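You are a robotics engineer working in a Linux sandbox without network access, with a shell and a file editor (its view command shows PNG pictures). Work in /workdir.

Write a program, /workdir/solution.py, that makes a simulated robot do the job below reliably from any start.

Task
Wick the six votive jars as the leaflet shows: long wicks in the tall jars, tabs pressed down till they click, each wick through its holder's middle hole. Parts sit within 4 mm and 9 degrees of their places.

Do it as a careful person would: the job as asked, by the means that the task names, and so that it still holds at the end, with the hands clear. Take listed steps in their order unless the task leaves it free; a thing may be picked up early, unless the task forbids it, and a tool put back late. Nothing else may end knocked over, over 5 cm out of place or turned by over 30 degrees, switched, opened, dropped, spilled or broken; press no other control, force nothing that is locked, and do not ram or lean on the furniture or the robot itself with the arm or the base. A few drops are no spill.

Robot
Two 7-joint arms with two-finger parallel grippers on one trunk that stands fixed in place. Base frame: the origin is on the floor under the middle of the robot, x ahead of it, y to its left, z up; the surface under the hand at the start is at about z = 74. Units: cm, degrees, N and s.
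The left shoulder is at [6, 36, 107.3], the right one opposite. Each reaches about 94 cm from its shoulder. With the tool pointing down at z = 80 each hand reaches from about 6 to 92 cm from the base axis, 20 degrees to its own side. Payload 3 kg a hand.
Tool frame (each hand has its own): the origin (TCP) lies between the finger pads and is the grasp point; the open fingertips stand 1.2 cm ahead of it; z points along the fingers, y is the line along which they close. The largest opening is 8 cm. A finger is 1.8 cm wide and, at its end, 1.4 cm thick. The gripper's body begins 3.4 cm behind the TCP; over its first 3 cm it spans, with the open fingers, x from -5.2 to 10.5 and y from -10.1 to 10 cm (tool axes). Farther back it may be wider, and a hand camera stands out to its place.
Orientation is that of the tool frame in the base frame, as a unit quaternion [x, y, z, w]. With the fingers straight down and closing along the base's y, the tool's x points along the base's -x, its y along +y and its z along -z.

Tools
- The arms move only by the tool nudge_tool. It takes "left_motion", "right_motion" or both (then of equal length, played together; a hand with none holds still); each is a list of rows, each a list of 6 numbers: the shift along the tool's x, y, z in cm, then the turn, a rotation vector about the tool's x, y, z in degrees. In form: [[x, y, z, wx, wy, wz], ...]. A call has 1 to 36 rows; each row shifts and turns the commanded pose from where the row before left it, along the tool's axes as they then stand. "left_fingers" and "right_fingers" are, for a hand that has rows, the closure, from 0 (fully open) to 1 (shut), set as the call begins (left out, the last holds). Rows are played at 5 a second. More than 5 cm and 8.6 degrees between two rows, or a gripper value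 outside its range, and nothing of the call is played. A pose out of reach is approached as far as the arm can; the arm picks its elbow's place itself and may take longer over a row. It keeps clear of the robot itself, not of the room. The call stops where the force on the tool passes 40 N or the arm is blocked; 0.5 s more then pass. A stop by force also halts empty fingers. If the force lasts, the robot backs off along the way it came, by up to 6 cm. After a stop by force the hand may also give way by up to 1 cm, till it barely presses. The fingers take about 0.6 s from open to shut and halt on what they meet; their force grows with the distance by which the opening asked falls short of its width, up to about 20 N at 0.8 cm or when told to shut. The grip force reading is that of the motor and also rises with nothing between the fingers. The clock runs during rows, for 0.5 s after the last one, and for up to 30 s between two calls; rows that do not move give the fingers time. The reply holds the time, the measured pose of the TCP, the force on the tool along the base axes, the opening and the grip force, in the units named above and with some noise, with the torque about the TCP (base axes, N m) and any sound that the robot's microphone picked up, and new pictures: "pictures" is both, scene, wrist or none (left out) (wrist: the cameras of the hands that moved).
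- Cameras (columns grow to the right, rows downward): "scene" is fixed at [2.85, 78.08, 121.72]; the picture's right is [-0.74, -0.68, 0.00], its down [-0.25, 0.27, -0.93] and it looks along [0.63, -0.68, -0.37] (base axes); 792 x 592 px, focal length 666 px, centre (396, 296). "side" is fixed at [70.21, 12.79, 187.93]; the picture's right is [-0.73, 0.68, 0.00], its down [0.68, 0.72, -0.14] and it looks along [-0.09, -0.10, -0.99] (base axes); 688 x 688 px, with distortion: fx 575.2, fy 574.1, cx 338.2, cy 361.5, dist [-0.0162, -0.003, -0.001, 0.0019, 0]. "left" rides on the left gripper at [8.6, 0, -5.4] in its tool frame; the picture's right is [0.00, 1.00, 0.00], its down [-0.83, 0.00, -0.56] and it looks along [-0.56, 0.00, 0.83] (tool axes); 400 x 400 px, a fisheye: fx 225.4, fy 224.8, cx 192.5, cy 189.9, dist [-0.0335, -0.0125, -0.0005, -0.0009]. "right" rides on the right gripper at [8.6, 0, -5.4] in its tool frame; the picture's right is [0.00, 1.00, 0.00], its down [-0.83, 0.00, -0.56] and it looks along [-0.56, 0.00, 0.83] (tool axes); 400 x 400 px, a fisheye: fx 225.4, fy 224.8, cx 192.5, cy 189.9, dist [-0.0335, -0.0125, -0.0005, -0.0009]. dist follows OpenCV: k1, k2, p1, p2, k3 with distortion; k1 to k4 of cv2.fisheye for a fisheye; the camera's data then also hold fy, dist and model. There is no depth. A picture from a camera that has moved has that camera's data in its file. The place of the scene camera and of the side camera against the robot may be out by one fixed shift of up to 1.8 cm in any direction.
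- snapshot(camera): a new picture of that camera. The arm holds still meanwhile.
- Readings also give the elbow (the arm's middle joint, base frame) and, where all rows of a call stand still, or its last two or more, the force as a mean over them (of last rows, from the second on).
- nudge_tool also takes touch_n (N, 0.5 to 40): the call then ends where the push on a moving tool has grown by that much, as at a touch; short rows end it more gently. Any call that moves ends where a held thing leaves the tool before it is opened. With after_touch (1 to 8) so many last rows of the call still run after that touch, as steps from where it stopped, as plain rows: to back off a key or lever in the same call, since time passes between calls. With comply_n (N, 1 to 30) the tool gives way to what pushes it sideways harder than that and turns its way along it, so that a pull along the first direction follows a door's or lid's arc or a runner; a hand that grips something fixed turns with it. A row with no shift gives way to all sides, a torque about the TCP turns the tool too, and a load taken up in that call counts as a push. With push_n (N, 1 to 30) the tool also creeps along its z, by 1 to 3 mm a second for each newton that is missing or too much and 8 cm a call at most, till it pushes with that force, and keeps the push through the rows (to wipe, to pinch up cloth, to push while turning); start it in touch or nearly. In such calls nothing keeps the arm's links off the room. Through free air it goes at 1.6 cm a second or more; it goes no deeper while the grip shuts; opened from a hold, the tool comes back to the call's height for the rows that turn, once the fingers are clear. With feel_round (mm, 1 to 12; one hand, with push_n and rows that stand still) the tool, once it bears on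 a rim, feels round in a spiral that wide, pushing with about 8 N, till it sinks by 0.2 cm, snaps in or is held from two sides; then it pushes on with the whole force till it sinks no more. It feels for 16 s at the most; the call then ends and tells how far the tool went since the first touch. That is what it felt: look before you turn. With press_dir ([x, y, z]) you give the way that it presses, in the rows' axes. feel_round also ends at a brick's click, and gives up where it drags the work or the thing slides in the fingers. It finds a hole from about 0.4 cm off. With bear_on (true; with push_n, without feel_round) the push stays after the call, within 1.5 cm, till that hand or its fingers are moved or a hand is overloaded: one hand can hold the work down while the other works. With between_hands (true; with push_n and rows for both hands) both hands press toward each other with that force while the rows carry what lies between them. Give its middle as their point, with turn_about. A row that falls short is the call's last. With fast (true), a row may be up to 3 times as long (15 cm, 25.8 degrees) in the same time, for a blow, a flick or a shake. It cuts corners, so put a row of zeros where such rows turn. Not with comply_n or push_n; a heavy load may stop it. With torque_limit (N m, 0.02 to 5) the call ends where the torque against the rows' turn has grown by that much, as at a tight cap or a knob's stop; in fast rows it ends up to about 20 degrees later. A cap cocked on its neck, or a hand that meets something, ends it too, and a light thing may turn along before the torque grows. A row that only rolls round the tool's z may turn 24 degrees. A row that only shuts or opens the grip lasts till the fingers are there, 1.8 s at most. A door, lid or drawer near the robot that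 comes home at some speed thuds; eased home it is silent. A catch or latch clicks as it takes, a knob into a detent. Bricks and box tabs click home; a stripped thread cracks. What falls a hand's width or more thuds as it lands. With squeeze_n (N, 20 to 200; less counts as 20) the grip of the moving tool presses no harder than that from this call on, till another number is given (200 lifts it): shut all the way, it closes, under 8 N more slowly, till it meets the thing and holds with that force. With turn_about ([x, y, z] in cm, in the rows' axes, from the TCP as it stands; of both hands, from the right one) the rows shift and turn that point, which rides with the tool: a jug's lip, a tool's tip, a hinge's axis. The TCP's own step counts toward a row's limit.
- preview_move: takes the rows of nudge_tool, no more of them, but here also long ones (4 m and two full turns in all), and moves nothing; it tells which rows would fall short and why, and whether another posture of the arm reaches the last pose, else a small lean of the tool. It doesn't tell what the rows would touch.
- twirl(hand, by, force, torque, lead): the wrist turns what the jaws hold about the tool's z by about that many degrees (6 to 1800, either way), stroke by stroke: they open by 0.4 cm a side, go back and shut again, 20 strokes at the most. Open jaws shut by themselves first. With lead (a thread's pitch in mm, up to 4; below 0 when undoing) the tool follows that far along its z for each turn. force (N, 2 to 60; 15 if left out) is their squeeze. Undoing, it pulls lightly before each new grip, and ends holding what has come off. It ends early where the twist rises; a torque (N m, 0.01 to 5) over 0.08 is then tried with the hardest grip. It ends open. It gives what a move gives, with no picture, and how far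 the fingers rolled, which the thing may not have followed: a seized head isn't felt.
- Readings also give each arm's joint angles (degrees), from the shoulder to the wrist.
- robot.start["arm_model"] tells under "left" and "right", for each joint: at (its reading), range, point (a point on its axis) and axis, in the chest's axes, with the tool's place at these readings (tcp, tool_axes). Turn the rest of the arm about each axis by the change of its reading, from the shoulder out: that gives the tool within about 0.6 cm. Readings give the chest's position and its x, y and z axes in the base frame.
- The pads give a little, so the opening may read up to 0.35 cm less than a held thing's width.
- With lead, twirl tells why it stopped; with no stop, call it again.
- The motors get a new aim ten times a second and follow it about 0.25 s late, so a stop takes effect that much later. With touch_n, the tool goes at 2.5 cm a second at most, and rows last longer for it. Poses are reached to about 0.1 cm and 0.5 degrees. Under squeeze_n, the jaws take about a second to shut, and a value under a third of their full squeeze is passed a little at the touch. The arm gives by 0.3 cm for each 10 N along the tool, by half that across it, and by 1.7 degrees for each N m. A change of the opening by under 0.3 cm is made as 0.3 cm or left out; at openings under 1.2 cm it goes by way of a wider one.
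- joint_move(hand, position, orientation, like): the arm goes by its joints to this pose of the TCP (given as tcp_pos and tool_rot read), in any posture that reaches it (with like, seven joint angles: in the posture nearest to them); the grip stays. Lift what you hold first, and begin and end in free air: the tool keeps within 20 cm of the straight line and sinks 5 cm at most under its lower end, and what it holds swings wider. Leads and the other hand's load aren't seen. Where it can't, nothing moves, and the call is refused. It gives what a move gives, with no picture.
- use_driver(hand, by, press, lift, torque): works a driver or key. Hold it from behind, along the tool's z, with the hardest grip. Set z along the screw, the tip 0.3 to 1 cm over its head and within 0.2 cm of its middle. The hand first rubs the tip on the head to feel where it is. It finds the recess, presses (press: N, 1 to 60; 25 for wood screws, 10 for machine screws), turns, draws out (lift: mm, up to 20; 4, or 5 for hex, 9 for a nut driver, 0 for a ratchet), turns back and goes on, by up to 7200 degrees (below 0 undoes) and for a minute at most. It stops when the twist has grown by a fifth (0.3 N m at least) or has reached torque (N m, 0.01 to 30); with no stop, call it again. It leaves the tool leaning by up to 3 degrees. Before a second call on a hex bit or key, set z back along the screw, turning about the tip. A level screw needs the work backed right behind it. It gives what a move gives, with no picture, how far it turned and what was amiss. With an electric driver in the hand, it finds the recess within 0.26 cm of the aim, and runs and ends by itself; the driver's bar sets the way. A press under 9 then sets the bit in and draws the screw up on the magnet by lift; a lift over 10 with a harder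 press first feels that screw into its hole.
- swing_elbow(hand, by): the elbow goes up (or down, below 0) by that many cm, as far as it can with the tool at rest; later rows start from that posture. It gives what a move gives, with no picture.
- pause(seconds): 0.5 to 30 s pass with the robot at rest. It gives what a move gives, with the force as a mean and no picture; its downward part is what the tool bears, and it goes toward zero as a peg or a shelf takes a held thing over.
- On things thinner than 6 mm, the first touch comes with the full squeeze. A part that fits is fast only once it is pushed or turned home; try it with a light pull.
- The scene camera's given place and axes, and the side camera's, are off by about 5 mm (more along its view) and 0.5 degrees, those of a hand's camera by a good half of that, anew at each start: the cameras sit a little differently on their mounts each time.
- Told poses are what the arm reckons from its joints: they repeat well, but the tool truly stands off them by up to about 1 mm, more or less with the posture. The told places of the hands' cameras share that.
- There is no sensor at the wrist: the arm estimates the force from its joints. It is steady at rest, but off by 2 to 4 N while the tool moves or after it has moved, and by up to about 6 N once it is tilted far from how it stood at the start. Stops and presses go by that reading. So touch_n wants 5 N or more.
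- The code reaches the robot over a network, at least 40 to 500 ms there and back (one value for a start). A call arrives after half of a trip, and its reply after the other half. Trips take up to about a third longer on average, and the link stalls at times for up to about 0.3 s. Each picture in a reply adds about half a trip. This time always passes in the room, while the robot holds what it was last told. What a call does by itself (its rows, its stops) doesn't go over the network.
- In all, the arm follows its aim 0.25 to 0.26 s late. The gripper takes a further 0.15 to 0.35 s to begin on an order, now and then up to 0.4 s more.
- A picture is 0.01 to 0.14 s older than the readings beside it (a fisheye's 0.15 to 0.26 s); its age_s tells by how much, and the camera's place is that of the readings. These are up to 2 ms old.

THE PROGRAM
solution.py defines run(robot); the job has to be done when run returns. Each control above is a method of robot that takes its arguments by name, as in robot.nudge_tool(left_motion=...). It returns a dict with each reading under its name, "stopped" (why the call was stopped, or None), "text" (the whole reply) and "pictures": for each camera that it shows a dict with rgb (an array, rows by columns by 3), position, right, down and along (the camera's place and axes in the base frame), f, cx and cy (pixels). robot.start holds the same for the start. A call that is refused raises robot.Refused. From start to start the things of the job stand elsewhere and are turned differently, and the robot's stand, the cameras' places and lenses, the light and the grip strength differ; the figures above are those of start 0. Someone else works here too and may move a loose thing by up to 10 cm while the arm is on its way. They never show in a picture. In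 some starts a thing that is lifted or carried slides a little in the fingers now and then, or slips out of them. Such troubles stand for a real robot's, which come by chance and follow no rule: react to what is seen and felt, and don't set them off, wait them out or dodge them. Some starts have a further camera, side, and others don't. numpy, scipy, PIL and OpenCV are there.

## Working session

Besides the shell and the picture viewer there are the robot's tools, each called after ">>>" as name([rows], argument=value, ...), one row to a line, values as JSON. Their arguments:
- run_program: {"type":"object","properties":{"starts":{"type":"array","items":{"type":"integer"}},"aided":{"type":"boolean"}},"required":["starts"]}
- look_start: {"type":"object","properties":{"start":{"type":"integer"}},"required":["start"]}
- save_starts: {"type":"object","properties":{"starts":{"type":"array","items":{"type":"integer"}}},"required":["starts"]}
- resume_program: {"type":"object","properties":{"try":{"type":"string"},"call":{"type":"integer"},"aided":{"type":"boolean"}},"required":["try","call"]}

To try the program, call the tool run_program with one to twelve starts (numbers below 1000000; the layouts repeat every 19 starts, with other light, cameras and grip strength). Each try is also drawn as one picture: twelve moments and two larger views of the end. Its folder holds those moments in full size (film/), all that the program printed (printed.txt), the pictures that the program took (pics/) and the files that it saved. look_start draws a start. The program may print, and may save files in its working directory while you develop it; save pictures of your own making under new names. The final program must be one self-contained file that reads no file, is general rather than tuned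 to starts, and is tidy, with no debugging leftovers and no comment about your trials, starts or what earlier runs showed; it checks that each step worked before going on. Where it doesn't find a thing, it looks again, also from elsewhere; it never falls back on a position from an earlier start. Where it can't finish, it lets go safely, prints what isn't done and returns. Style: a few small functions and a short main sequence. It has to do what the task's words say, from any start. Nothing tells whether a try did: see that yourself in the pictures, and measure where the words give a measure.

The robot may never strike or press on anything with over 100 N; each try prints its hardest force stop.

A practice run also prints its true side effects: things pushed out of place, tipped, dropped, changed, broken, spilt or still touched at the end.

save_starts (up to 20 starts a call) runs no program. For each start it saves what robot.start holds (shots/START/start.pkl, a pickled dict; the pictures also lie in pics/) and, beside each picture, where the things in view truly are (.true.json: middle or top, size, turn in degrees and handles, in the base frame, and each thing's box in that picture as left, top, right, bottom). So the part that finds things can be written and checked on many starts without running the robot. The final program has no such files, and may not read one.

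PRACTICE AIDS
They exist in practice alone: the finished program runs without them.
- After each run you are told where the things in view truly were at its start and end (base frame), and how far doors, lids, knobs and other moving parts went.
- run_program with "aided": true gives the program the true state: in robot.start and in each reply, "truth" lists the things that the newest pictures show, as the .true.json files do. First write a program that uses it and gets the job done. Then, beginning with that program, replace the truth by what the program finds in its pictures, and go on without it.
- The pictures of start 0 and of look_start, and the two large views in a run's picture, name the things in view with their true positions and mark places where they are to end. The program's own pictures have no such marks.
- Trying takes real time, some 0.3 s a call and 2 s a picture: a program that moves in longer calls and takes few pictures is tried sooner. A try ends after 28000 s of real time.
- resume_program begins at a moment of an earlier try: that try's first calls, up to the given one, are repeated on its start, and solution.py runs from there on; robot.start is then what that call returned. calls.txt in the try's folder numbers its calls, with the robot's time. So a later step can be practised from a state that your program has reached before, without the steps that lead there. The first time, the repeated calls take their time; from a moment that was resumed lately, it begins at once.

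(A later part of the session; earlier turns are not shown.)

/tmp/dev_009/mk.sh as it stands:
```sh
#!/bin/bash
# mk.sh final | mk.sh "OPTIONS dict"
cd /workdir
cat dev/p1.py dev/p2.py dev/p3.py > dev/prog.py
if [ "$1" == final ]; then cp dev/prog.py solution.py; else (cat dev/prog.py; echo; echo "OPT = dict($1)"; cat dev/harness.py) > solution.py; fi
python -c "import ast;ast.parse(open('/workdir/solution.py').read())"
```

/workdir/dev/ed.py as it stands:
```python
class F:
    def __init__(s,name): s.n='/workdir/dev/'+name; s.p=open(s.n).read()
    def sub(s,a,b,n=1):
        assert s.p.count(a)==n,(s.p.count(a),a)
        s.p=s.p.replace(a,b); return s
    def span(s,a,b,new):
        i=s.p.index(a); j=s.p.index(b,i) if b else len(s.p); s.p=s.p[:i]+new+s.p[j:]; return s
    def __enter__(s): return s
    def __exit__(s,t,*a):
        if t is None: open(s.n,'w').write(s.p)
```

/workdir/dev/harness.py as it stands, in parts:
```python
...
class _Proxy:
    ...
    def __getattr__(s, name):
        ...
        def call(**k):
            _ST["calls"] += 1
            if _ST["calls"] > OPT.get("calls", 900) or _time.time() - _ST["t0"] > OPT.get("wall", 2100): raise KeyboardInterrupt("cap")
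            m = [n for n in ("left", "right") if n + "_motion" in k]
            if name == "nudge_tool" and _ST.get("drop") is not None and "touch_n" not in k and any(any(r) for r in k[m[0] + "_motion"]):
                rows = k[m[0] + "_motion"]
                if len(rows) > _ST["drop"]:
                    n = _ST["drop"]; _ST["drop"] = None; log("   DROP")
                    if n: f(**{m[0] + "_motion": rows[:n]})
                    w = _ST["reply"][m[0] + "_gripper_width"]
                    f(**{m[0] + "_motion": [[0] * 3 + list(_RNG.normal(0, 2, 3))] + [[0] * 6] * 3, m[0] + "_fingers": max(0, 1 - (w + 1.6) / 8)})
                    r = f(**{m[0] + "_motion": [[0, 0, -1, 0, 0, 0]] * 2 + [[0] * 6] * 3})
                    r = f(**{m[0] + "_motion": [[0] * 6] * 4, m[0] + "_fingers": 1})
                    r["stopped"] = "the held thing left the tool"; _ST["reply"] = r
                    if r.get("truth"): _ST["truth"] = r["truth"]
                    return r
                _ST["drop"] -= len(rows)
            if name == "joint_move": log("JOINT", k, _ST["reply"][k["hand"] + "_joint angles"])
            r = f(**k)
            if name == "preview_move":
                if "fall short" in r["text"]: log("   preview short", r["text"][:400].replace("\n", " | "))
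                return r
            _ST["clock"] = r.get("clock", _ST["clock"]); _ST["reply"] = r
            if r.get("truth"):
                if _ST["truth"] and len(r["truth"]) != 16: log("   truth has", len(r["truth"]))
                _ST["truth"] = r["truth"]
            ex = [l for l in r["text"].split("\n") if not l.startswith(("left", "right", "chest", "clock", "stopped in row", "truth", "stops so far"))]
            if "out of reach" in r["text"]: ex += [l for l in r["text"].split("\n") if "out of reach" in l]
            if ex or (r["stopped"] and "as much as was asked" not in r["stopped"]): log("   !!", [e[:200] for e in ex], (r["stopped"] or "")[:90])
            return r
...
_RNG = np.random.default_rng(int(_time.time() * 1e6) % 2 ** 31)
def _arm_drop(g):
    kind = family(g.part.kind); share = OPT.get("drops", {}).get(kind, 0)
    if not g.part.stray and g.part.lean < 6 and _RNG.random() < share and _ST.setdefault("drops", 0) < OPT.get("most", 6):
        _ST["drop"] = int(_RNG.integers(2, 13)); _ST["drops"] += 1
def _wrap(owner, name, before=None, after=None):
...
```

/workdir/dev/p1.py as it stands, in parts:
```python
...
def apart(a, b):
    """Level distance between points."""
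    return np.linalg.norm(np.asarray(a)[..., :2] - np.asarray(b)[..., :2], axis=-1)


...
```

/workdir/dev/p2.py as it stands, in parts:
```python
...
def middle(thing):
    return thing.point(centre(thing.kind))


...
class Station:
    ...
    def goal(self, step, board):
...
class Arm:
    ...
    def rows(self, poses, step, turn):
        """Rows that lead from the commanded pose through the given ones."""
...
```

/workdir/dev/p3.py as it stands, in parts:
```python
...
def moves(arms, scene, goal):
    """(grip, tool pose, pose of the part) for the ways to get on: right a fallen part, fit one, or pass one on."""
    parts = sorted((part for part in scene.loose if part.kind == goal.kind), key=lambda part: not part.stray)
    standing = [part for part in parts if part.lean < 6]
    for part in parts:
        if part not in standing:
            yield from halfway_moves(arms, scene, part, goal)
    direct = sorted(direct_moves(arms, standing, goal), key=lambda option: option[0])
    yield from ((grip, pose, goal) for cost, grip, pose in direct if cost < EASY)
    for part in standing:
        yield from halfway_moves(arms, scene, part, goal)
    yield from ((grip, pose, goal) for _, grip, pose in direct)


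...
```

View /tmp/v.png

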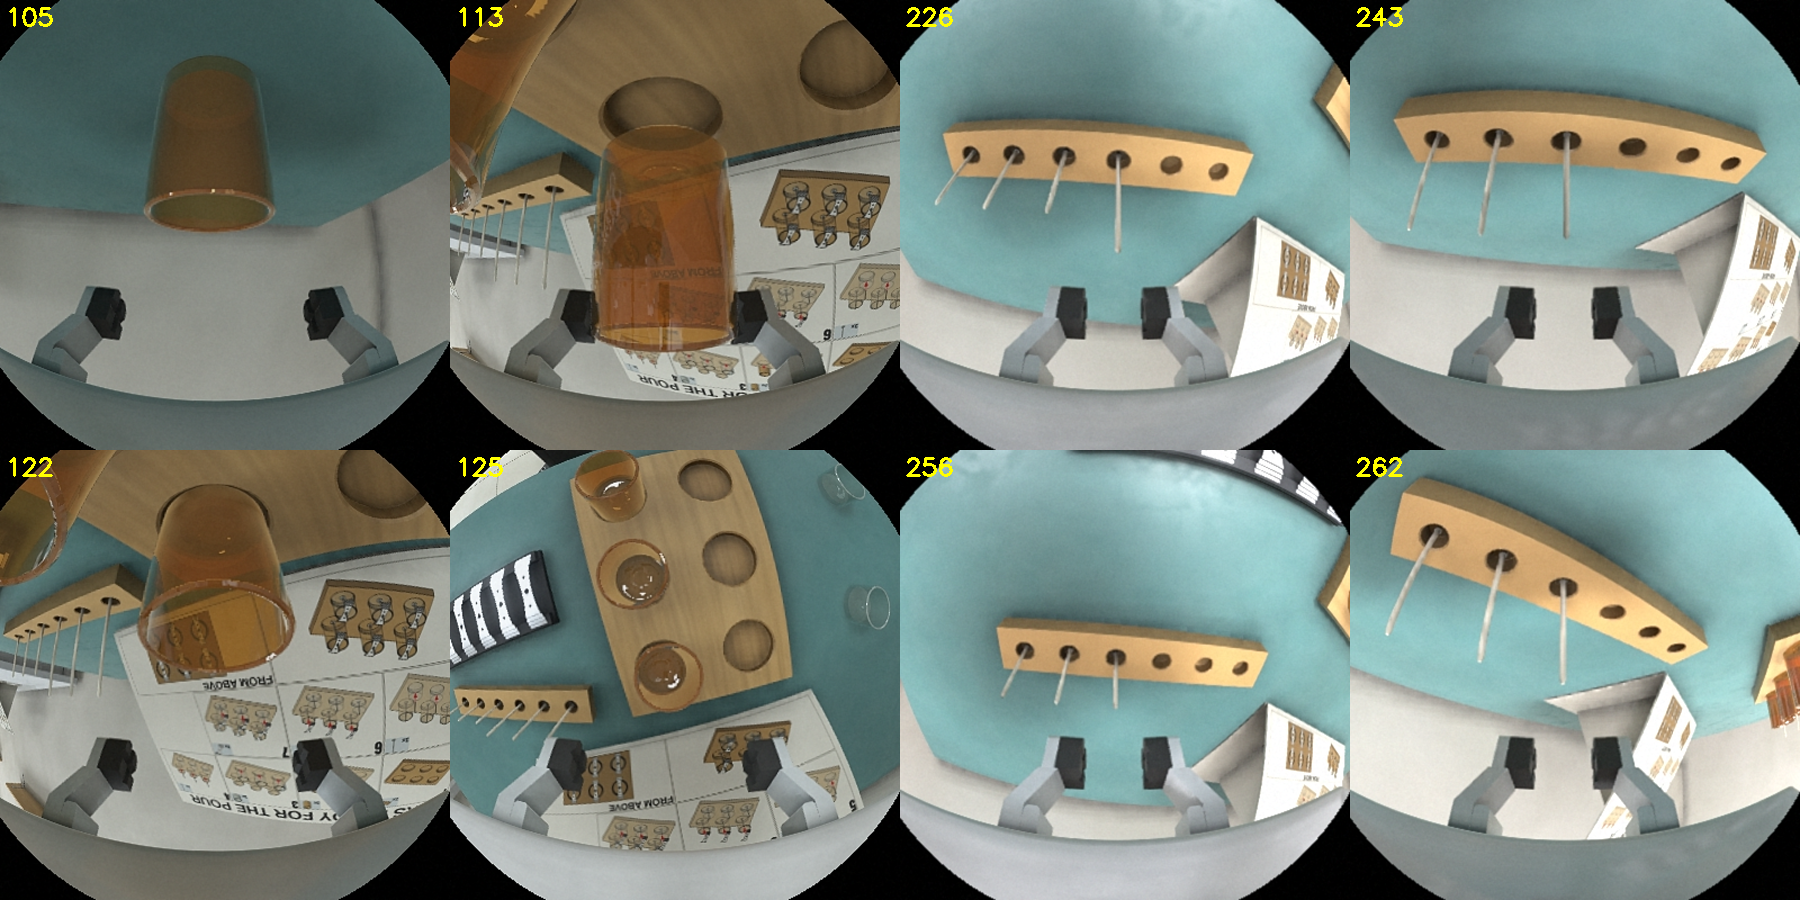

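```bash
cd /workdir/dev; python - <<'E'
from ed import F
with F('p3.py') as f:
    f.sub('''    """(grip, tool pose, pose of the part) for the ways to get on: right a fallen part, fit one, or pass one on."""
    parts = sorted((part for part in scene.loose if part.kind == goal.kind), key=lambda part: not part.stray)
''','''    """(grip, tool pose, pose of the part) for the ways to get on: right a fallen part, fit one, or pass one on.

    While a part lies in the way at the goal, no other is brought there.
    """
    parts = sorted((part for part in scene.loose if part.kind == goal.kind), key=lambda part: not part.stray)
    parts = [part for part in parts if part.stray and apart(middle(part), goal.pos) < 6.3] or parts
''')
with F('harness.py') as f:
    f.sub('''_ST.get("drop") is not None and "touch_n" not in k and any(''','''_ST.get("drop") is not None and any(''')
    f.sub('''if n: f(**{m[0] + "_motion": rows[:n]})''','''if n: f(**{**k, m[0] + "_motion": rows[:n]})''')
    f.sub('''int(_RNG.integers(2, 13))''','''int(_RNG.integers(*OPT.get("rows", (2, 13))))''')
E
cd ..; dev/mk.sh "drops=dict(jar=.1,wick=.15,holder=.4),most=4,rows=(8,36),calls=900,wall=2400"; timeout 100 python dev/fake.py 5 | cut -c1-60
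```

```text
5 left 0 20s L-30>-30 L-45>-30 L-45>-30 R15>60 R15>45 R15/10
```

>>> run_program(starts=[86,87,88,89,90,91,92,93,94,95,96,97], aided=true)

```text
start 86: the program ran to its end; ended at 1332 s after 567 calls; force stops 0; side effects: none; picture: runs/018_start86/film.png
truly, at the start (base frame, cm): pouring board middle [61.9, 16.6, 75.1], turned -3.0 degrees; tall votive jar middle [72.9, 33.0, 77.9], turned -152.0 degrees; small wick holder middle [62.2, -5.2, 76.5], turned -20.0 degrees; tall votive jar middle [75.9, 58.4, 77.9], turned -64.0 degrees; small wick holder middle [60.8, -9.3, 76.5], turned -20.0 degrees; tall votive jar middle [78.2, 70.2, 77.9], turned -129.0 degrees; small wick holder middle [59.3, -13.3, 76.5], turned -20.0 degrees; short votive jar middle [53.3, 38.9, 76.7], turned 21.0 degrees; small wick holder middle [57.8, -17.4, 76.5], turned -20.0 degrees; short votive jar middle [62.1, 54.7, 76.7], turned 42.0 degrees; small wick holder middle [56.3, -21.4, 76.5], turned -20.0 degrees; short votive jar middle [52.5, 67.6, 76.7], turned 143.0 degrees; small wick holder middle [54.9, -25.5, 76.5], turned -20.0 degrees; long wick middle [78.6, -4.1, 79.7], turned 86.0 degrees; long wick middle [78.3, -8.1, 79.7], turned 86.0 degrees; long wick middle [78.1, -12.0, 79.7], turned 86.0 degrees
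truly, at the end (base frame, cm): pouring board middle [61.9, 16.6, 75.1], turned -3.0 degrees; tall votive jar middle [51.5, 12.2, 78.9], turned 178.0 degrees; small wick holder middle [71.6, 11.0, 82.5], turned -93.0 degrees; tall votive jar middle [71.6, 11.0, 78.9], turned -93.0 degrees; small wick holder middle [51.5, 12.3, 82.5], turned -93.0 degrees; tall votive jar middle [61.6, 11.7, 78.9], turned -174.0 degrees; small wick holder middle [61.6, 11.7, 82.5], turned -94.0 degrees; short votive jar middle [52.1, 22.1, 77.7], turned -23.0 degrees; small wick holder middle [72.1, 21.2, 80.1], turned -93.0 degrees; short votive jar middle [72.1, 21.1, 77.7], turned -18.0 degrees; small wick holder middle [52.0, 22.1, 80.1], turned 86.0 degrees; short votive jar middle [62.2, 21.7, 77.7], turned 66.0 degrees; small wick holder middle [62.1, 21.8, 80.1], turned -94.0 degrees; long wick middle [61.6, 11.7, 80.5], turned 109.0 degrees; long wick middle [71.6, 11.0, 80.5], turned 92.0 degrees; long wick middle [51.5, 12.2, 80.5], turned 117.0 degrees
SB a tall jar isn't where it 
SB a part slipped out of the 
SB a part slipped out of the 
SB the fingers didn't get hol
SB the fingers didn't get hol
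SB the arm didn't get there.
SB a part slipped out of the 
All six jars are wicked.
VERDICT 0 bad; calls 558 clock 1332

start 87: the program ran to its end; ended at 1969 s after 635 calls; force stops 0; side effects: none; picture: runs/018_start87/film.png
truly, at the start (base frame, cm): pouring board middle [58.9, 19.7, 75.1], turned -94.0 degrees; tall votive jar middle [47.2, 43.7, 77.9], turned 159.0 degrees; small wick holder middle [51.1, -1.8, 76.5], turned -3.0 degrees; tall votive jar middle [78.7, 53.0, 77.9], turned -56.0 degrees; small wick holder middle [50.9, -6.0, 76.5], turned -3.0 degrees; tall votive jar middle [49.2, 66.6, 77.9], turned -46.0 degrees; small wick holder middle [50.6, -10.3, 76.5], turned -3.0 degrees; short votive jar middle [73.1, 63.2, 76.7], turned 21.0 degrees; small wick holder middle [50.3, -14.6, 76.5], turned -3.0 degrees; short votive jar middle [61.6, 68.0, 76.7], turned -123.0 degrees; small wick holder middle [50.1, -18.9, 76.5], turned -3.0 degrees; short votive jar middle [55.5, 53.5, 76.7], turned 32.0 degrees; small wick holder middle [49.8, -23.2, 76.5], turned -3.0 degrees; long wick middle [70.5, -6.8, 79.7], turned 79.0 degrees; long wick middle [69.7, -10.8, 79.7], turned 79.0 degrees; long wick middle [68.9, -14.7, 79.7], turned 79.0 degrees
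truly, at the end (base frame, cm): pouring board middle [58.9, 19.7, 75.1], turned -94.0 degrees; tall votive jar middle [63.0, 9.3, 78.9], turned 115.0 degrees; small wick holder middle [54.6, 29.9, 80.1], turned -4.0 degrees; tall votive jar middle [63.8, 19.4, 78.9], turned -90.0 degrees; small wick holder middle [64.6, 29.4, 82.5], turned -4.0 degrees; tall votive jar middle [64.6, 29.4, 78.9], turned -75.0 degrees; small wick holder middle [54.3, 2.2, 74.5], turned 0.0 degrees; short votive jar middle [53.8, 20.1, 77.7], turned -9.0 degrees; small wick holder middle [63.7, 19.3, 82.5], turned -4.0 degrees; short votive jar middle [54.6, 30.0, 77.7], turned -155.0 degrees; small wick holder middle [62.0, -3.9, 74.5], turned 180.0 degrees; short votive jar middle [53.0, 10.1, 77.7], turned -14.0 degrees; small wick holder middle [63.0, 9.4, 82.5], turned -4.0 degrees; long wick middle [64.6, 29.4, 80.5], turned 92.0 degrees; long wick middle [63.8, 19.4, 80.5], turned 93.0 degrees; long wick middle [63.0, 9.3, 80.5], turned 94.0 degrees
SB a tall jar isn't where it 
SB a part slipped out of the 
SB a part slipped out of the 
SB a part slipped out of the 
SB a part slipped out of the 
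SB the fingers didn't get hol
SB a holder isn't where it wa
SB the fingers didn't get hol
SB the fingers didn't get hol
SB the fingers didn't get hol
SB the fingers didn't get hol
SB the fingers didn't get hol
SB the fingers didn't get hol
SB the fingers didn't get hol
CRASH , line 1622, in call
    if _ST["calls"] > OPT.get("calls", 900) or _time.time() - _ST["t0"] > OPT.get("wall", 2100): raise KeyboardInterrupt("cap")
                                                                                                 ^^^^^^^^^^^^^^^^^^^^^^^^^^^^^^
KeyboardInterrupt: cap

VERDICT 2 bad; calls 624 clock 1968

start 88: the program ran to its end; ended at 823 s after 392 calls; force stops 0; side effects: none; picture: runs/018_start88/film.png
truly, at the start (base frame, cm): pouring board middle [62.9, 26.0, 75.1], turned 5.0 degrees; tall votive jar middle [74.6, 44.4, 77.9], turned 101.0 degrees; small wick holder middle [58.7, 7.2, 76.5], turned -17.0 degrees; tall votive jar middle [65.2, 54.5, 77.9], turned -16.0 degrees; small wick holder middle [57.5, 3.1, 76.5], turned -17.0 degrees; tall votive jar middle [59.1, 67.4, 77.9], turned 1.0 degrees; small wick holder middle [56.2, -1.1, 76.5], turned -17.0 degrees; short votive jar middle [62.4, 75.5, 76.7], turned 76.0 degrees; small wick holder middle [55.0, -5.2, 76.5], turned -17.0 degrees; short votive jar middle [74.8, 66.7, 76.7], turned 72.0 degrees; small wick holder middle [53.7, -9.3, 76.5], turned -17.0 degrees; short votive jar middle [51.7, 77.5, 76.7], turned 41.0 degrees; small wick holder middle [52.5, -13.4, 76.5], turned -17.0 degrees; long wick middle [74.7, 6.0, 79.7], turned 86.0 degrees; long wick middle [74.4, 2.0, 79.7], turned 86.0 degrees; long wick middle [74.1, -2.0, 79.7], turned 86.0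 degrees
truly, at the end (base frame, cm): pouring board middle [62.9, 26.0, 75.1], turned 5.0 degrees; tall votive jar middle [53.3, 20.1, 78.9], turned 87.0 degrees; small wick holder middle [73.4, 22.0, 82.5], turned -83.0 degrees; tall votive jar middle [63.3, 21.1, 78.9], turned -46.0 degrees; small wick holder middle [63.5, 13.6, 74.5], turned 1.0 degrees; tall votive jar middle [73.3, 22.0, 78.9], turned -44.0 degrees; small wick holder middle [63.4, 21.1, 82.5], turned -84.0 degrees; short votive jar middle [62.4, 31.0, 77.7], turned 1.0 degrees; small wick holder middle [53.3, 20.2, 82.5], turned -84.0 degrees; short votive jar middle [52.5, 30.1, 77.7], turned -18.0 degrees; small wick holder middle [72.3, 31.8, 80.1], turned -85.0 degrees; short votive jar middle [72.3, 31.8, 77.7], turned 41.0 degrees; small wick holder middle [62.4, 31.2, 80.1], turned -84.0 degrees; long wick middle [53.3, 20.1, 80.5], turned 91.0 degrees; long wick middle [63.3, 21.1, 80.5], turned 100.0 degrees; long wick middle [73.3, 22.0, 80.5], turned 99.0 degrees
SB a short jar isn't where it
SB a part slipped out of the 
SB a part slipped out of the 
Not fitted: ['holder']
VERDICT 1 bad; calls 387 clock 823

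start 89: the program ran to its end; ended at 1297 s after 602 calls; force stops 0; side effects: none; picture: runs/018_start89/film.png
truly, at the start (base frame, cm): pouring board middle [68.7, 21.6, 75.1], turned 6.0 degrees; tall votive jar middle [67.3, 51.1, 77.9], turned -178.0 degrees; small wick holder middle [59.3, -1.2, 76.5], turned 12.0 degrees; tall votive jar middle [84.1, 51.3, 77.9], turned 91.0 degrees; small wick holder middle [60.2, -5.4, 76.5], turned 12.0 degrees; tall votive jar middle [61.6, 42.3, 77.9], turned 53.0 degrees; small wick holder middle [61.1, -9.6, 76.5], turned 12.0 degrees; short votive jar middle [77.1, 70.7, 76.7], turned -64.0 degrees; small wick holder middle [62.0, -13.8, 76.5], turned 12.0 degrees; short votive jar middle [52.8, 52.4, 76.7], turned 47.0 degrees; small wick holder middle [62.9, -18.0, 76.5], turned 12.0 degrees; short votive jar middle [74.8, 41.4, 76.7], turned 88.0 degrees; small wick holder middle [63.9, -22.2, 76.5], turned 12.0 degrees; long wick middle [77.7, -5.7, 79.7], turned 102.0 degrees; long wick middle [78.6, -9.6, 79.7], turned 102.0 degrees; long wick middle [79.4, -13.5, 79.7], turned 102.0 degrees
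truly, at the end (base frame, cm): pouring board middle [68.7, 21.6, 75.1], turned 6.0 degrees; tall votive jar middle [79.2, 17.8, 78.9], turned 152.0 degrees; small wick holder middle [79.1, 17.8, 82.5], turned -84.0 degrees; tall votive jar middle [69.2, 16.6, 78.9], turned 62.0 degrees; small wick holder middle [69.2, 16.7, 82.5], turned -84.0 degrees; tall votive jar middle [59.3, 15.4, 78.9], turned 38.0 degrees; small wick holder middle [59.3, 15.4, 82.5], turned 96.0 degrees; short votive jar middle [68.1, 26.6, 77.7], turned -139.0 degrees; small wick holder middle [77.9, 27.7, 80.1], turned -84.0 degrees; short votive jar middle [78.0, 27.7, 77.7], turned 77.0 degrees; small wick holder middle [58.0, 25.4, 80.1], turned -84.0 degrees; short votive jar middle [58.1, 25.3, 77.7], turned 42.0 degrees; small wick holder middle [67.9, 26.6, 80.1], turned -84.0 degrees; long wick middle [69.2, 16.6, 80.5], turned 138.0 degrees; long wick middle [59.3, 15.4, 80.5], turned 128.0 degrees; long wick middle [79.2, 17.8, 80.5], turned 101.0 degrees
SB a part slipped out of the 
SB a part slipped out of the 
SB a part slipped out of the 
SB a part slipped out of the 
All six jars are wicked.
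VERDICT 0 bad; calls 590 clock 1297

start 90: the program ran to its end; ended at 1285 s after 493 calls; force stops 0; side effects: none; picture: runs/018_start90/film.png
truly, at the start (base frame, cm): pouring board middle [56.6, 18.2, 75.1], turned 179.0 degrees; tall votive jar middle [47.9, 46.6, 77.9], turned 162.0 degrees; small wick holder middle [53.4, 2.6, 76.5], turned -17.0 degrees; tall votive jar middle [58.1, 61.1, 77.9], turned -30.0 degrees; small wick holder middle [52.2, -1.5, 76.5], turned -17.0 degrees; tall votive jar middle [60.9, 72.3, 77.9], turned -108.0 degrees; small wick holder middle [50.9, -5.6, 76.5], turned -17.0 degrees; short votive jar middle [51.0, 33.1, 76.7], turned 93.0 degrees; small wick holder middle [49.7, -9.7, 76.5], turned -17.0 degrees; short votive jar middle [65.5, 47.1, 76.7], turned 97.0 degrees; small wick holder middle [48.4, -13.8, 76.5], turned -17.0 degrees; short votive jar middle [45.7, 61.5, 76.7], turned 57.0 degrees; small wick holder middle [47.2, -17.9, 76.5], turned -17.0 degrees; long wick middle [77.8, 1.7, 79.7], turned 64.0 degrees; long wick middle [76.0, -1.9, 79.7], turned 64.0 degrees; long wick middle [74.3, -5.5, 79.7], turned 64.0 degrees
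truly, at the end (base frame, cm): pouring board middle [56.6, 18.2, 75.1], turned 179.0 degrees; tall votive jar middle [66.5, 13.2, 78.9], turned 132.0 degrees; small wick holder middle [66.4, 13.1, 82.5], turned -90.0 degrees; tall votive jar middle [46.5, 13.2, 78.9], turned -89.0 degrees; small wick holder middle [46.2, 13.1, 82.5], turned -89.0 degrees; tall votive jar middle [54.4, 56.3, 76.8], turned -79.0 degrees; small wick holder middle [66.4, 23.0, 80.1], turned -91.0 degrees; short votive jar middle [66.5, 23.1, 77.7], turned 48.0 degrees; small wick holder middle [56.6, 23.1, 80.1], turned -91.0 degrees; short votive jar middle [46.6, 23.2, 77.7], turned 35.0 degrees; small wick holder middle [46.5, 23.2, 80.1], turned -90.0 degrees; short votive jar middle [56.6, 23.1, 77.7], turned 12.0 degrees; small wick holder middle [47.2, -17.9, 76.5], turned -17.0 degrees; long wick middle [66.5, 13.2, 80.5], turned 66.0 degrees; long wick middle [46.5, 13.2, 80.5], turned 70.0 degrees; long wick middle [74.3, -5.5, 79.7], turned 64.0 degrees
SB a part slipped out of the 
SB a part slipped out of the 
SB a part slipped out of the 
SB a part slipped out of the 
Not fitted: ['tall jar', 'long wick', 'holder']
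VERDICT 4 bad; calls 482 clock 1285

start 91: the program ran to its end; ended at 1084 s after 477 calls; force stops 0; side effects: none; picture: runs/018_start91/film.png
truly, at the start (base frame, cm): pouring board middle [69.4, 16.7, 75.1], turned -91.0 degrees; tall votive jar middle [61.0, 62.1, 77.9], turned 120.0 degrees; small wick holder middle [62.7, -10.7, 76.5], turned 0.0 degrees; tall votive jar middle [79.6, 68.6, 77.9], turned 141.0 degrees; small wick holder middle [62.6, -15.0, 76.5], turned 0.0 degrees; tall votive jar middle [69.6, 58.1, 77.9], turned -175.0 degrees; small wick holder middle [62.6, -19.3, 76.5], turned 0.0 degrees; short votive jar middle [75.8, 48.7, 76.7], turned 48.0 degrees; small wick holder middle [62.6, -23.6, 76.5], turned 0.0 degrees; short votive jar middle [57.7, 44.6, 76.7], turned -122.0 degrees; small wick holder middle [62.6, -27.9, 76.5], turned 0.0 degrees; short votive jar middle [57.0, 53.2, 76.7], turned -178.0 degrees; small wick holder middle [62.5, -32.2, 76.5], turned 0.0 degrees; long wick middle [71.6, -5.8, 79.7], turned 93.0 degrees; long wick middle [71.8, -9.8, 79.7], turned 93.0 degrees; long wick middle [72.1, -13.8, 79.7], turned 93.0 degrees
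truly, at the end (base frame, cm): pouring board middle [69.4, 16.7, 75.1], turned -91.0 degrees; tall votive jar middle [74.3, 16.7, 78.9], turned 74.0 degrees; small wick holder middle [74.4, 26.7, 82.5], turned -1.0 degrees; tall votive jar middle [74.4, 26.6, 78.9], turned 111.0 degrees; small wick holder middle [74.4, 16.7, 82.5], turned -1.0 degrees; tall votive jar middle [74.2, 6.5, 78.9], turned 155.0 degrees; small wick holder middle [74.1, 6.4, 82.5], turned -1.0 degrees; short votive jar middle [64.3, 16.7, 77.7], turned 19.0 degrees; small wick holder middle [64.4, 26.6, 80.1], turned -1.0 degrees; short votive jar middle [64.3, 6.7, 77.7], turned 178.0 degrees; small wick holder middle [64.2, 16.7, 80.1], turned -1.0 degrees; short votive jar middle [64.5, 26.8, 77.7], turned 167.0 degrees; small wick holder middle [64.2, 6.8, 80.1], turned -4.0 degrees; long wick middle [74.4, 26.6, 80.5], turned 102.0 degrees; long wick middle [74.3, 16.7, 80.5], turned 104.0 degrees; long wick middle [74.2, 6.5, 80.5], turned 103.0 degrees
SB a part slipped out of the 
SB a part slipped out of the 
SB a part slipped out of the 
SB a part slipped out of the 
All six jars are wicked.
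VERDICT 0 bad; calls 465 clock 1084

start 92: the program ran to its end; ended at 839 s after 383 calls; force stops 0; side effects: none; picture: runs/018_start92/film.png
truly, at the start (base frame, cm): pouring board middle [48.7, 18.2, 75.1], turned -177.0 degrees; tall votive jar middle [64.8, 59.1, 77.9], turned 178.0 degrees; small wick holder middle [43.0, -2.9, 76.5], turned -9.0 degrees; tall votive jar middle [56.4, 52.6, 77.9], turned 180.0 degrees; small wick holder middle [42.3, -7.2, 76.5], turned -9.0 degrees; tall votive jar middle [58.0, 40.8, 77.9], turned 176.0 degrees; small wick holder middle [41.6, -11.4, 76.5], turned -9.0 degrees; short votive jar middle [38.6, 39.5, 76.7], turned 128.0 degrees; small wick holder middle [40.9, -15.6, 76.5], turned -9.0 degrees; short votive jar middle [35.0, 51.0, 76.7], turned 60.0 degrees; small wick holder middle [40.3, -19.9, 76.5], turned -9.0 degrees; short votive jar middle [48.5, 65.0, 76.7], turned 118.0 degrees; small wick holder middle [39.6, -24.1, 76.5], turned -9.0 degrees; long wick middle [64.5, -5.6, 79.7], turned 82.0 degrees; long wick middle [63.9, -9.6, 79.7], turned 82.0 degrees; long wick middle [63.3, -13.5, 79.7], turned 82.0 degrees
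truly, at the end (base frame, cm): pouring board middle [48.7, 18.2, 75.1], turned -177.0 degrees; tall votive jar middle [48.8, 13.2, 78.9], turned 134.0 degrees; small wick holder middle [58.8, 13.7, 82.5], turned 92.0 degrees; tall votive jar middle [58.9, 13.7, 78.9], turned 149.0 degrees; small wick holder middle [48.7, 13.2, 82.5], turned 92.0 degrees; tall votive jar middle [38.9, 12.7, 78.9], turned 146.0 degrees; small wick holder middle [38.8, 12.7, 82.5], turned 92.0 degrees; short votive jar middle [38.4, 22.7, 77.7], turned 83.0 degrees; small wick holder middle [58.4, 23.7, 80.1], turned -88.0 degrees; short votive jar middle [48.4, 23.1, 77.7], turned -18.0 degrees; small wick holder middle [48.3, 23.1, 80.1], turned 91.0 degrees; short votive jar middle [58.4, 23.7, 77.7], turned 43.0 degrees; small wick holder middle [38.2, 22.7, 80.1], turned 92.0 degrees; long wick middle [38.9, 12.7, 80.5], turned 83.0 degrees; long wick middle [48.8, 13.2, 80.5], turned 82.0 degrees; long wick middle [58.9, 13.7, 80.5], turned 92.0 degrees
SB a part slipped out of the 
All six jars are wicked.
VERDICT 0 bad; calls 380 clock 838

start 93: the program ran to its end; ended at 2014 s after 761 calls; force stops 0; side effects: none; picture: runs/018_start93/film.png
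truly, at the start (base frame, cm): pouring board middle [59.1, 17.4, 75.1], turned -91.0 degrees; tall votive jar middle [58.7, 41.1, 77.9], turned 7.0 degrees; small wick holder middle [48.9, -2.8, 76.5], turned 0.0 degrees; tall votive jar middle [81.6, 39.2, 77.9], turned -22.0 degrees; small wick holder middle [49.0, -7.1, 76.5], turned 0.0 degrees; tall votive jar middle [42.0, 54.0, 77.9], turned -134.0 degrees; small wick holder middle [49.0, -11.4, 76.5], turned 0.0 degrees; short votive jar middle [40.2, 40.7, 76.7], turned -143.0 degrees; small wick holder middle [49.0, -15.7, 76.5], turned 0.0 degrees; short votive jar middle [39.2, 28.5, 76.7], turned 51.0 degrees; small wick holder middle [49.1, -20.0, 76.5], turned 0.0 degrees; short votive jar middle [59.8, 51.6, 76.7], turned 171.0 degrees; small wick holder middle [49.1, -24.3, 76.5], turned 0.0 degrees; long wick middle [60.8, -5.8, 79.7], turned 104.0 degrees; long wick middle [61.8, -9.7, 79.7], turned 104.0 degrees; long wick middle [62.8, -13.6, 79.7], turned 104.0 degrees
truly, at the end (base frame, cm): pouring board middle [59.0, 17.9, 75.1], turned -90.0 degrees; tall votive jar middle [64.1, 7.9, 78.9], turned -26.0 degrees; small wick holder middle [54.2, 8.0, 80.1], turned 0.0 degrees; tall votive jar middle [64.0, 17.9, 78.9], turned -36.0 degrees; small wick holder middle [63.9, 27.9, 82.5], turned 0.0 degrees; tall votive jar middle [64.0, 27.8, 78.9], turned -164.0 degrees; small wick holder middle [63.9, 17.9, 82.5], turned 0.0 degrees; short votive jar middle [53.9, 17.9, 77.7], turned -156.0 degrees; small wick holder middle [64.1, 7.9, 82.5], turned 0.0 degrees; short votive jar middle [54.0, 7.8, 77.7], turned 37.0 degrees; small wick holder middle [54.1, 27.8, 80.1], turned 0.0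 degrees; short votive jar middle [54.0, 27.8, 77.7], turned 142.0 degrees; small wick holder middle [53.9, 18.0, 80.1], turned 0.0 degrees; long wick middle [64.0, 27.8, 80.5], turned 121.0 degrees; long wick middle [64.0, 17.9, 80.5], turned 120.0 degrees; long wick middle [64.1, 7.9, 80.5], turned 123.0 degrees
SB a tall jar isn't where it 
SB a part slipped out of the 
SB the arm was stopped on its
SB a part slipped out of the 
SB a part slipped out of the 
SB a short wick isn't where i
SB a short wick isn't where i
SB a short wick isn't where i
SB a wick's tab didn't click.
All six jars are wicked.
VERDICT 0 bad; calls 750 clock 2014

start 94: the program ran to its end; ended at 1297 s after 506 calls; force stops 0; side effects: none; picture: runs/018_start94/film.png
truly, at the start (base frame, cm): pouring board middle [62.8, 26.5, 75.1], turned -177.0 degrees; tall votive jar middle [80.4, 59.2, 77.9], turned 132.0 degrees; small wick holder middle [60.7, 8.6, 76.5], turned 3.0 degrees; tall votive jar middle [67.2, 81.2, 77.9], turned -167.0 degrees; small wick holder middle [60.9, 4.3, 76.5], turned 3.0 degrees; tall votive jar middle [87.4, 68.5, 77.9], turned -2.0 degrees; small wick holder middle [61.1, 0.0, 76.5], turned 3.0 degrees; short votive jar middle [69.9, 50.7, 76.7], turned -6.0 degrees; small wick holder middle [61.3, -4.3, 76.5], turned 3.0 degrees; short votive jar middle [51.4, 67.1, 76.7], turned -20.0 degrees; small wick holder middle [61.5, -8.6, 76.5], turned 3.0 degrees; short votive jar middle [52.2, 51.2, 76.7], turned -72.0 degrees; small wick holder middle [61.8, -12.9, 76.5], turned 3.0 degrees; long wick middle [75.6, 9.9, 79.7], turned 80.0 degrees; long wick middle [74.9, 5.9, 79.7], turned 80.0 degrees; long wick middle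 [74.3, 2.0, 79.7], turned 80.0 degrees
truly, at the end (base frame, cm): pouring board middle [62.8, 26.5, 75.1], turned -177.0 degrees; tall votive jar middle [53.0, 21.0, 78.9], turned 102.0 degrees; small wick holder middle [62.4, 31.3, 80.1], turned -88.0 degrees; tall votive jar middle [63.0, 21.4, 78.9], turned 150.0 degrees; small wick holder middle [73.1, 21.9, 82.5], turned 92.0 degrees; tall votive jar middle [73.1, 22.0, 78.9], turned -45.0 degrees; small wick holder middle [53.1, 20.9, 82.5], turned 92.0 degrees; short votive jar middle [62.5, 31.4, 77.7], turned -66.0 degrees; small wick holder middle [63.0, 21.4, 82.5], turned -87.0 degrees; short votive jar middle [72.5, 32.0, 77.7], turned -4.0 degrees; small wick holder middle [72.5, 31.9, 80.1], turned -88.0 degrees; short votive jar middle [52.4, 31.0, 77.7], turned -132.0 degrees; small wick holder middle [52.4, 31.0, 80.1], turned -87.0 degrees; long wick middle [53.0, 21.0, 80.5], turned 83.0 degrees; long wick middle [63.0, 21.4, 80.5], turned 87.0 degrees; long wick middle [73.1, 22.0, 80.5], turned 95.0 degrees
SB a part slipped out of the 
SB a part slipped out of the 
SB a part slipped out of the 
SB the fingers didn't get hol
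All six jars are wicked.
VERDICT 0 bad; calls 497 clock 1296

start 95: the program ran to its end; ended at 1008 s after 491 calls; force stops 0; side effects: none; picture: runs/018_start95/film.png
truly, at the start (base frame, cm): pouring board middle [61.1, 7.4, 75.1], turned 8.0 degrees; tall votive jar middle [78.5, 30.0, 77.9], turned 34.0 degrees; small wick holder middle [55.7, -15.7, 76.5], turned 22.0 degrees; tall votive jar middle [81.9, 49.4, 77.9], turned 106.0 degrees; small wick holder middle [57.3, -19.7, 76.5], turned 22.0 degrees; tall votive jar middle [61.6, 27.4, 77.9], turned -28.0 degrees; small wick holder middle [58.9, -23.7, 76.5], turned 22.0 degrees; short votive jar middle [68.2, 51.4, 76.7], turned 51.0 degrees; small wick holder middle [60.6, -27.6, 76.5], turned 22.0 degrees; short votive jar middle [71.2, 39.5, 76.7], turned 2.0 degrees; small wick holder middle [62.2, -31.6, 76.5], turned 22.0 degrees; short votive jar middle [51.4, 27.8, 76.7], turned -93.0 degrees; small wick holder middle [63.8, -35.6, 76.5], turned 22.0 degrees; long wick middle [78.1, -13.1, 79.7], turned 81.0 degrees; long wick middle [77.4, -17.1, 79.7], turned 81.0 degrees; long wick middle [76.8, -21.0, 79.7], turned 81.0 degrees
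truly, at the end (base frame, cm): pouring board middle [61.1, 7.4, 75.1], turned 8.0 degrees; tall votive jar middle [61.9, 2.3, 78.9], turned 4.0 degrees; small wick holder middle [71.6, 3.8, 82.5], turned 98.0 degrees; tall votive jar middle [71.7, 3.8, 78.9], turned 62.0 degrees; small wick holder middle [61.9, 2.3, 82.5], turned 98.0 degrees; tall votive jar middle [52.0, 0.9, 78.9], turned -42.0 degrees; small wick holder middle [51.9, 0.8, 82.5], turned 98.0 degrees; short votive jar middle [70.3, 13.7, 77.7], turned 5.0 degrees; small wick holder middle [60.3, 12.2, 80.1], turned 98.0 degrees; short votive jar middle [60.3, 12.3, 77.7], turned -29.0 degrees; small wick holder middle [50.4, 10.8, 80.1], turned 99.0 degrees; short votive jar middle [50.5, 10.9, 77.7], turned -106.0 degrees; small wick holder middle [70.2, 13.6, 80.1], turned 98.0 degrees; long wick middle [52.0, 0.9, 80.5], turned 96.0 degrees; long wick middle [61.9, 2.3, 80.5], turned 96.0 degrees; long wick middle [71.7, 3.8, 80.5], turned 97.0 degrees
SB a part slipped out of the 
SB a part slipped out of the 
SB the arm was stopped on its
SB a part slipped out of the 
All six jars are wicked.
VERDICT 0 bad; calls 482 clock 1008

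start 96: the program ran to its end; ended at 951 s after 417 calls; force stops 0; side effects: none; picture: runs/018_start96/film.png
truly, at the start (base frame, cm): pouring board middle [48.3, 23.7, 75.1], turned 6.0 degrees; tall votive jar middle [52.4, 55.3, 77.9], turned 172.0 degrees; small wick holder middle [34.7, 4.9, 76.5], turned 24.0 degrees; tall votive jar middle [57.2, 66.8, 77.9], turned -52.0 degrees; small wick holder middle [36.4, 0.9, 76.5], turned 24.0 degrees; tall votive jar middle [36.1, 57.7, 77.9], turned 144.0 degrees; small wick holder middle [38.1, -3.0, 76.5], turned 24.0 degrees; short votive jar middle [60.8, 49.0, 76.7], turned 83.0 degrees; small wick holder middle [39.9, -6.9, 76.5], turned 24.0 degrees; short votive jar middle [34.4, 43.9, 76.7], turned 174.0 degrees; small wick holder middle [41.6, -10.9, 76.5], turned 24.0 degrees; short votive jar middle [40.6, 75.1, 76.7], turned -126.0 degrees; small wick holder middle [43.3, -14.8, 76.5], turned 24.0 degrees; long wick middle [59.2, -1.1, 79.7], turned 123.0 degrees; long wick middle [61.3, -4.4, 79.7], turned 123.0 degrees; long wick middle [63.5, -7.8, 79.7], turned 123.0 degrees
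truly, at the end (base frame, cm): pouring board middle [48.3, 23.7, 75.1], turned 6.0 degrees; tall votive jar middle [38.8, 17.7, 78.9], turned 124.0 degrees; small wick holder middle [58.7, 19.6, 82.5], turned 97.0 degrees; tall votive jar middle [48.8, 18.7, 78.9], turned -96.0 degrees; small wick holder middle [48.9, 18.6, 82.5], turned 97.0 degrees; tall votive jar middle [58.7, 19.7, 78.9], turned 102.0 degrees; small wick holder middle [38.8, 17.6, 82.5], turned 97.0 degrees; short votive jar middle [37.8, 27.5, 77.7], turned 23.0 degrees; small wick holder middle [57.6, 29.6, 80.1], turned -83.0 degrees; short votive jar middle [47.7, 28.6, 77.7], turned -156.0 degrees; small wick holder middle [47.7, 28.6, 80.1], turned 97.0 degrees; short votive jar middle [57.7, 29.7, 77.7], turned -126.0 degrees; small wick holder middle [37.7, 27.4, 80.1], turned 97.0 degrees; long wick middle [38.8, 17.7, 80.5], turned 123.0 degrees; long wick middle [48.8, 18.7, 80.5], turned 123.0 degrees; long wick middle [58.7, 19.7, 80.5], turned 139.0 degrees
SB a tall jar isn't where it 
SB a part slipped out of the 
SB the arm was stopped on its
All six jars are wicked.
VERDICT 0 bad; calls 412 clock 951

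start 97: the program ran to its end; ended at 1304 s after 545 calls; force stops 0; side effects: none; picture: runs/018_start97/film.png
truly, at the start (base frame, cm): pouring board middle [51.0, 23.4, 75.1], turned -83.0 degrees; tall votive jar middle [51.8, 50.5, 77.9], turned 111.0 degrees; small wick holder middle [40.5, 2.8, 76.5], turned 8.0 degrees; tall votive jar middle [67.3, 64.4, 77.9], turned 137.0 degrees; small wick holder middle [41.1, -1.4, 76.5], turned 8.0 degrees; tall votive jar middle [42.0, 69.0, 77.9], turned 11.0 degrees; small wick holder middle [41.7, -5.7, 76.5], turned 8.0 degrees; short votive jar middle [66.6, 53.6, 76.7], turned -3.0 degrees; small wick holder middle [42.4, -9.9, 76.5], turned 8.0 degrees; short votive jar middle [54.4, 67.1, 76.7], turned -31.0 degrees; small wick holder middle [43.0, -14.2, 76.5], turned 8.0 degrees; short votive jar middle [40.4, 47.2, 76.7], turned 168.0 degrees; small wick holder middle [43.6, -18.4, 76.5], turned 8.0 degrees; long wick middle [61.7, -1.6, 79.7], turned 72.0 degrees; long wick middle [60.4, -5.4, 79.7], turned 72.0 degrees; long wick middle [59.2, -9.2, 79.7], turned 72.0 degrees
truly, at the end (base frame, cm): pouring board middle [51.0, 23.4, 75.1], turned -83.0 degrees; tall votive jar middle [57.1, 14.2, 78.9], turned 79.0 degrees; small wick holder middle [54.6, 34.0, 82.5], turned 8.0 degrees; tall votive jar middle [55.9, 24.1, 78.9], turned 91.0 degrees; small wick holder middle [56.0, 24.0, 82.5], turned 7.0 degrees; tall votive jar middle [54.7, 34.0, 78.9], turned -34.0 degrees; small wick holder middle [57.2, 14.2, 82.5], turned 7.0 degrees; short votive jar middle [46.0, 22.8, 77.7], turned -32.0 degrees; small wick holder middle [44.7, 32.9, 80.1], turned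 8.0 degrees; short votive jar middle [44.8, 32.8, 77.7], turned -62.0 degrees; small wick holder middle [45.9, 22.9, 80.1], turned 7.0 degrees; short votive jar middle [47.3, 12.9, 77.7], turned 138.0 degrees; small wick holder middle [47.2, 12.9, 80.1], turned 7.0 degrees; long wick middle [54.7, 34.0, 80.5], turned 107.0 degrees; long wick middle [55.9, 24.1, 80.5], turned 105.0 degrees; long wick middle [57.1, 14.2, 80.5], turned 80.0 degrees
SB a tall jar isn't where it 
SB a part slipped out of the 
SB a part slipped out of the 
SB a part slipped out of the 
SB a short wick isn't where i
SB a part slipped out of the 
All six jars are wicked.
VERDICT 0 bad; calls 534 clock 1304
```

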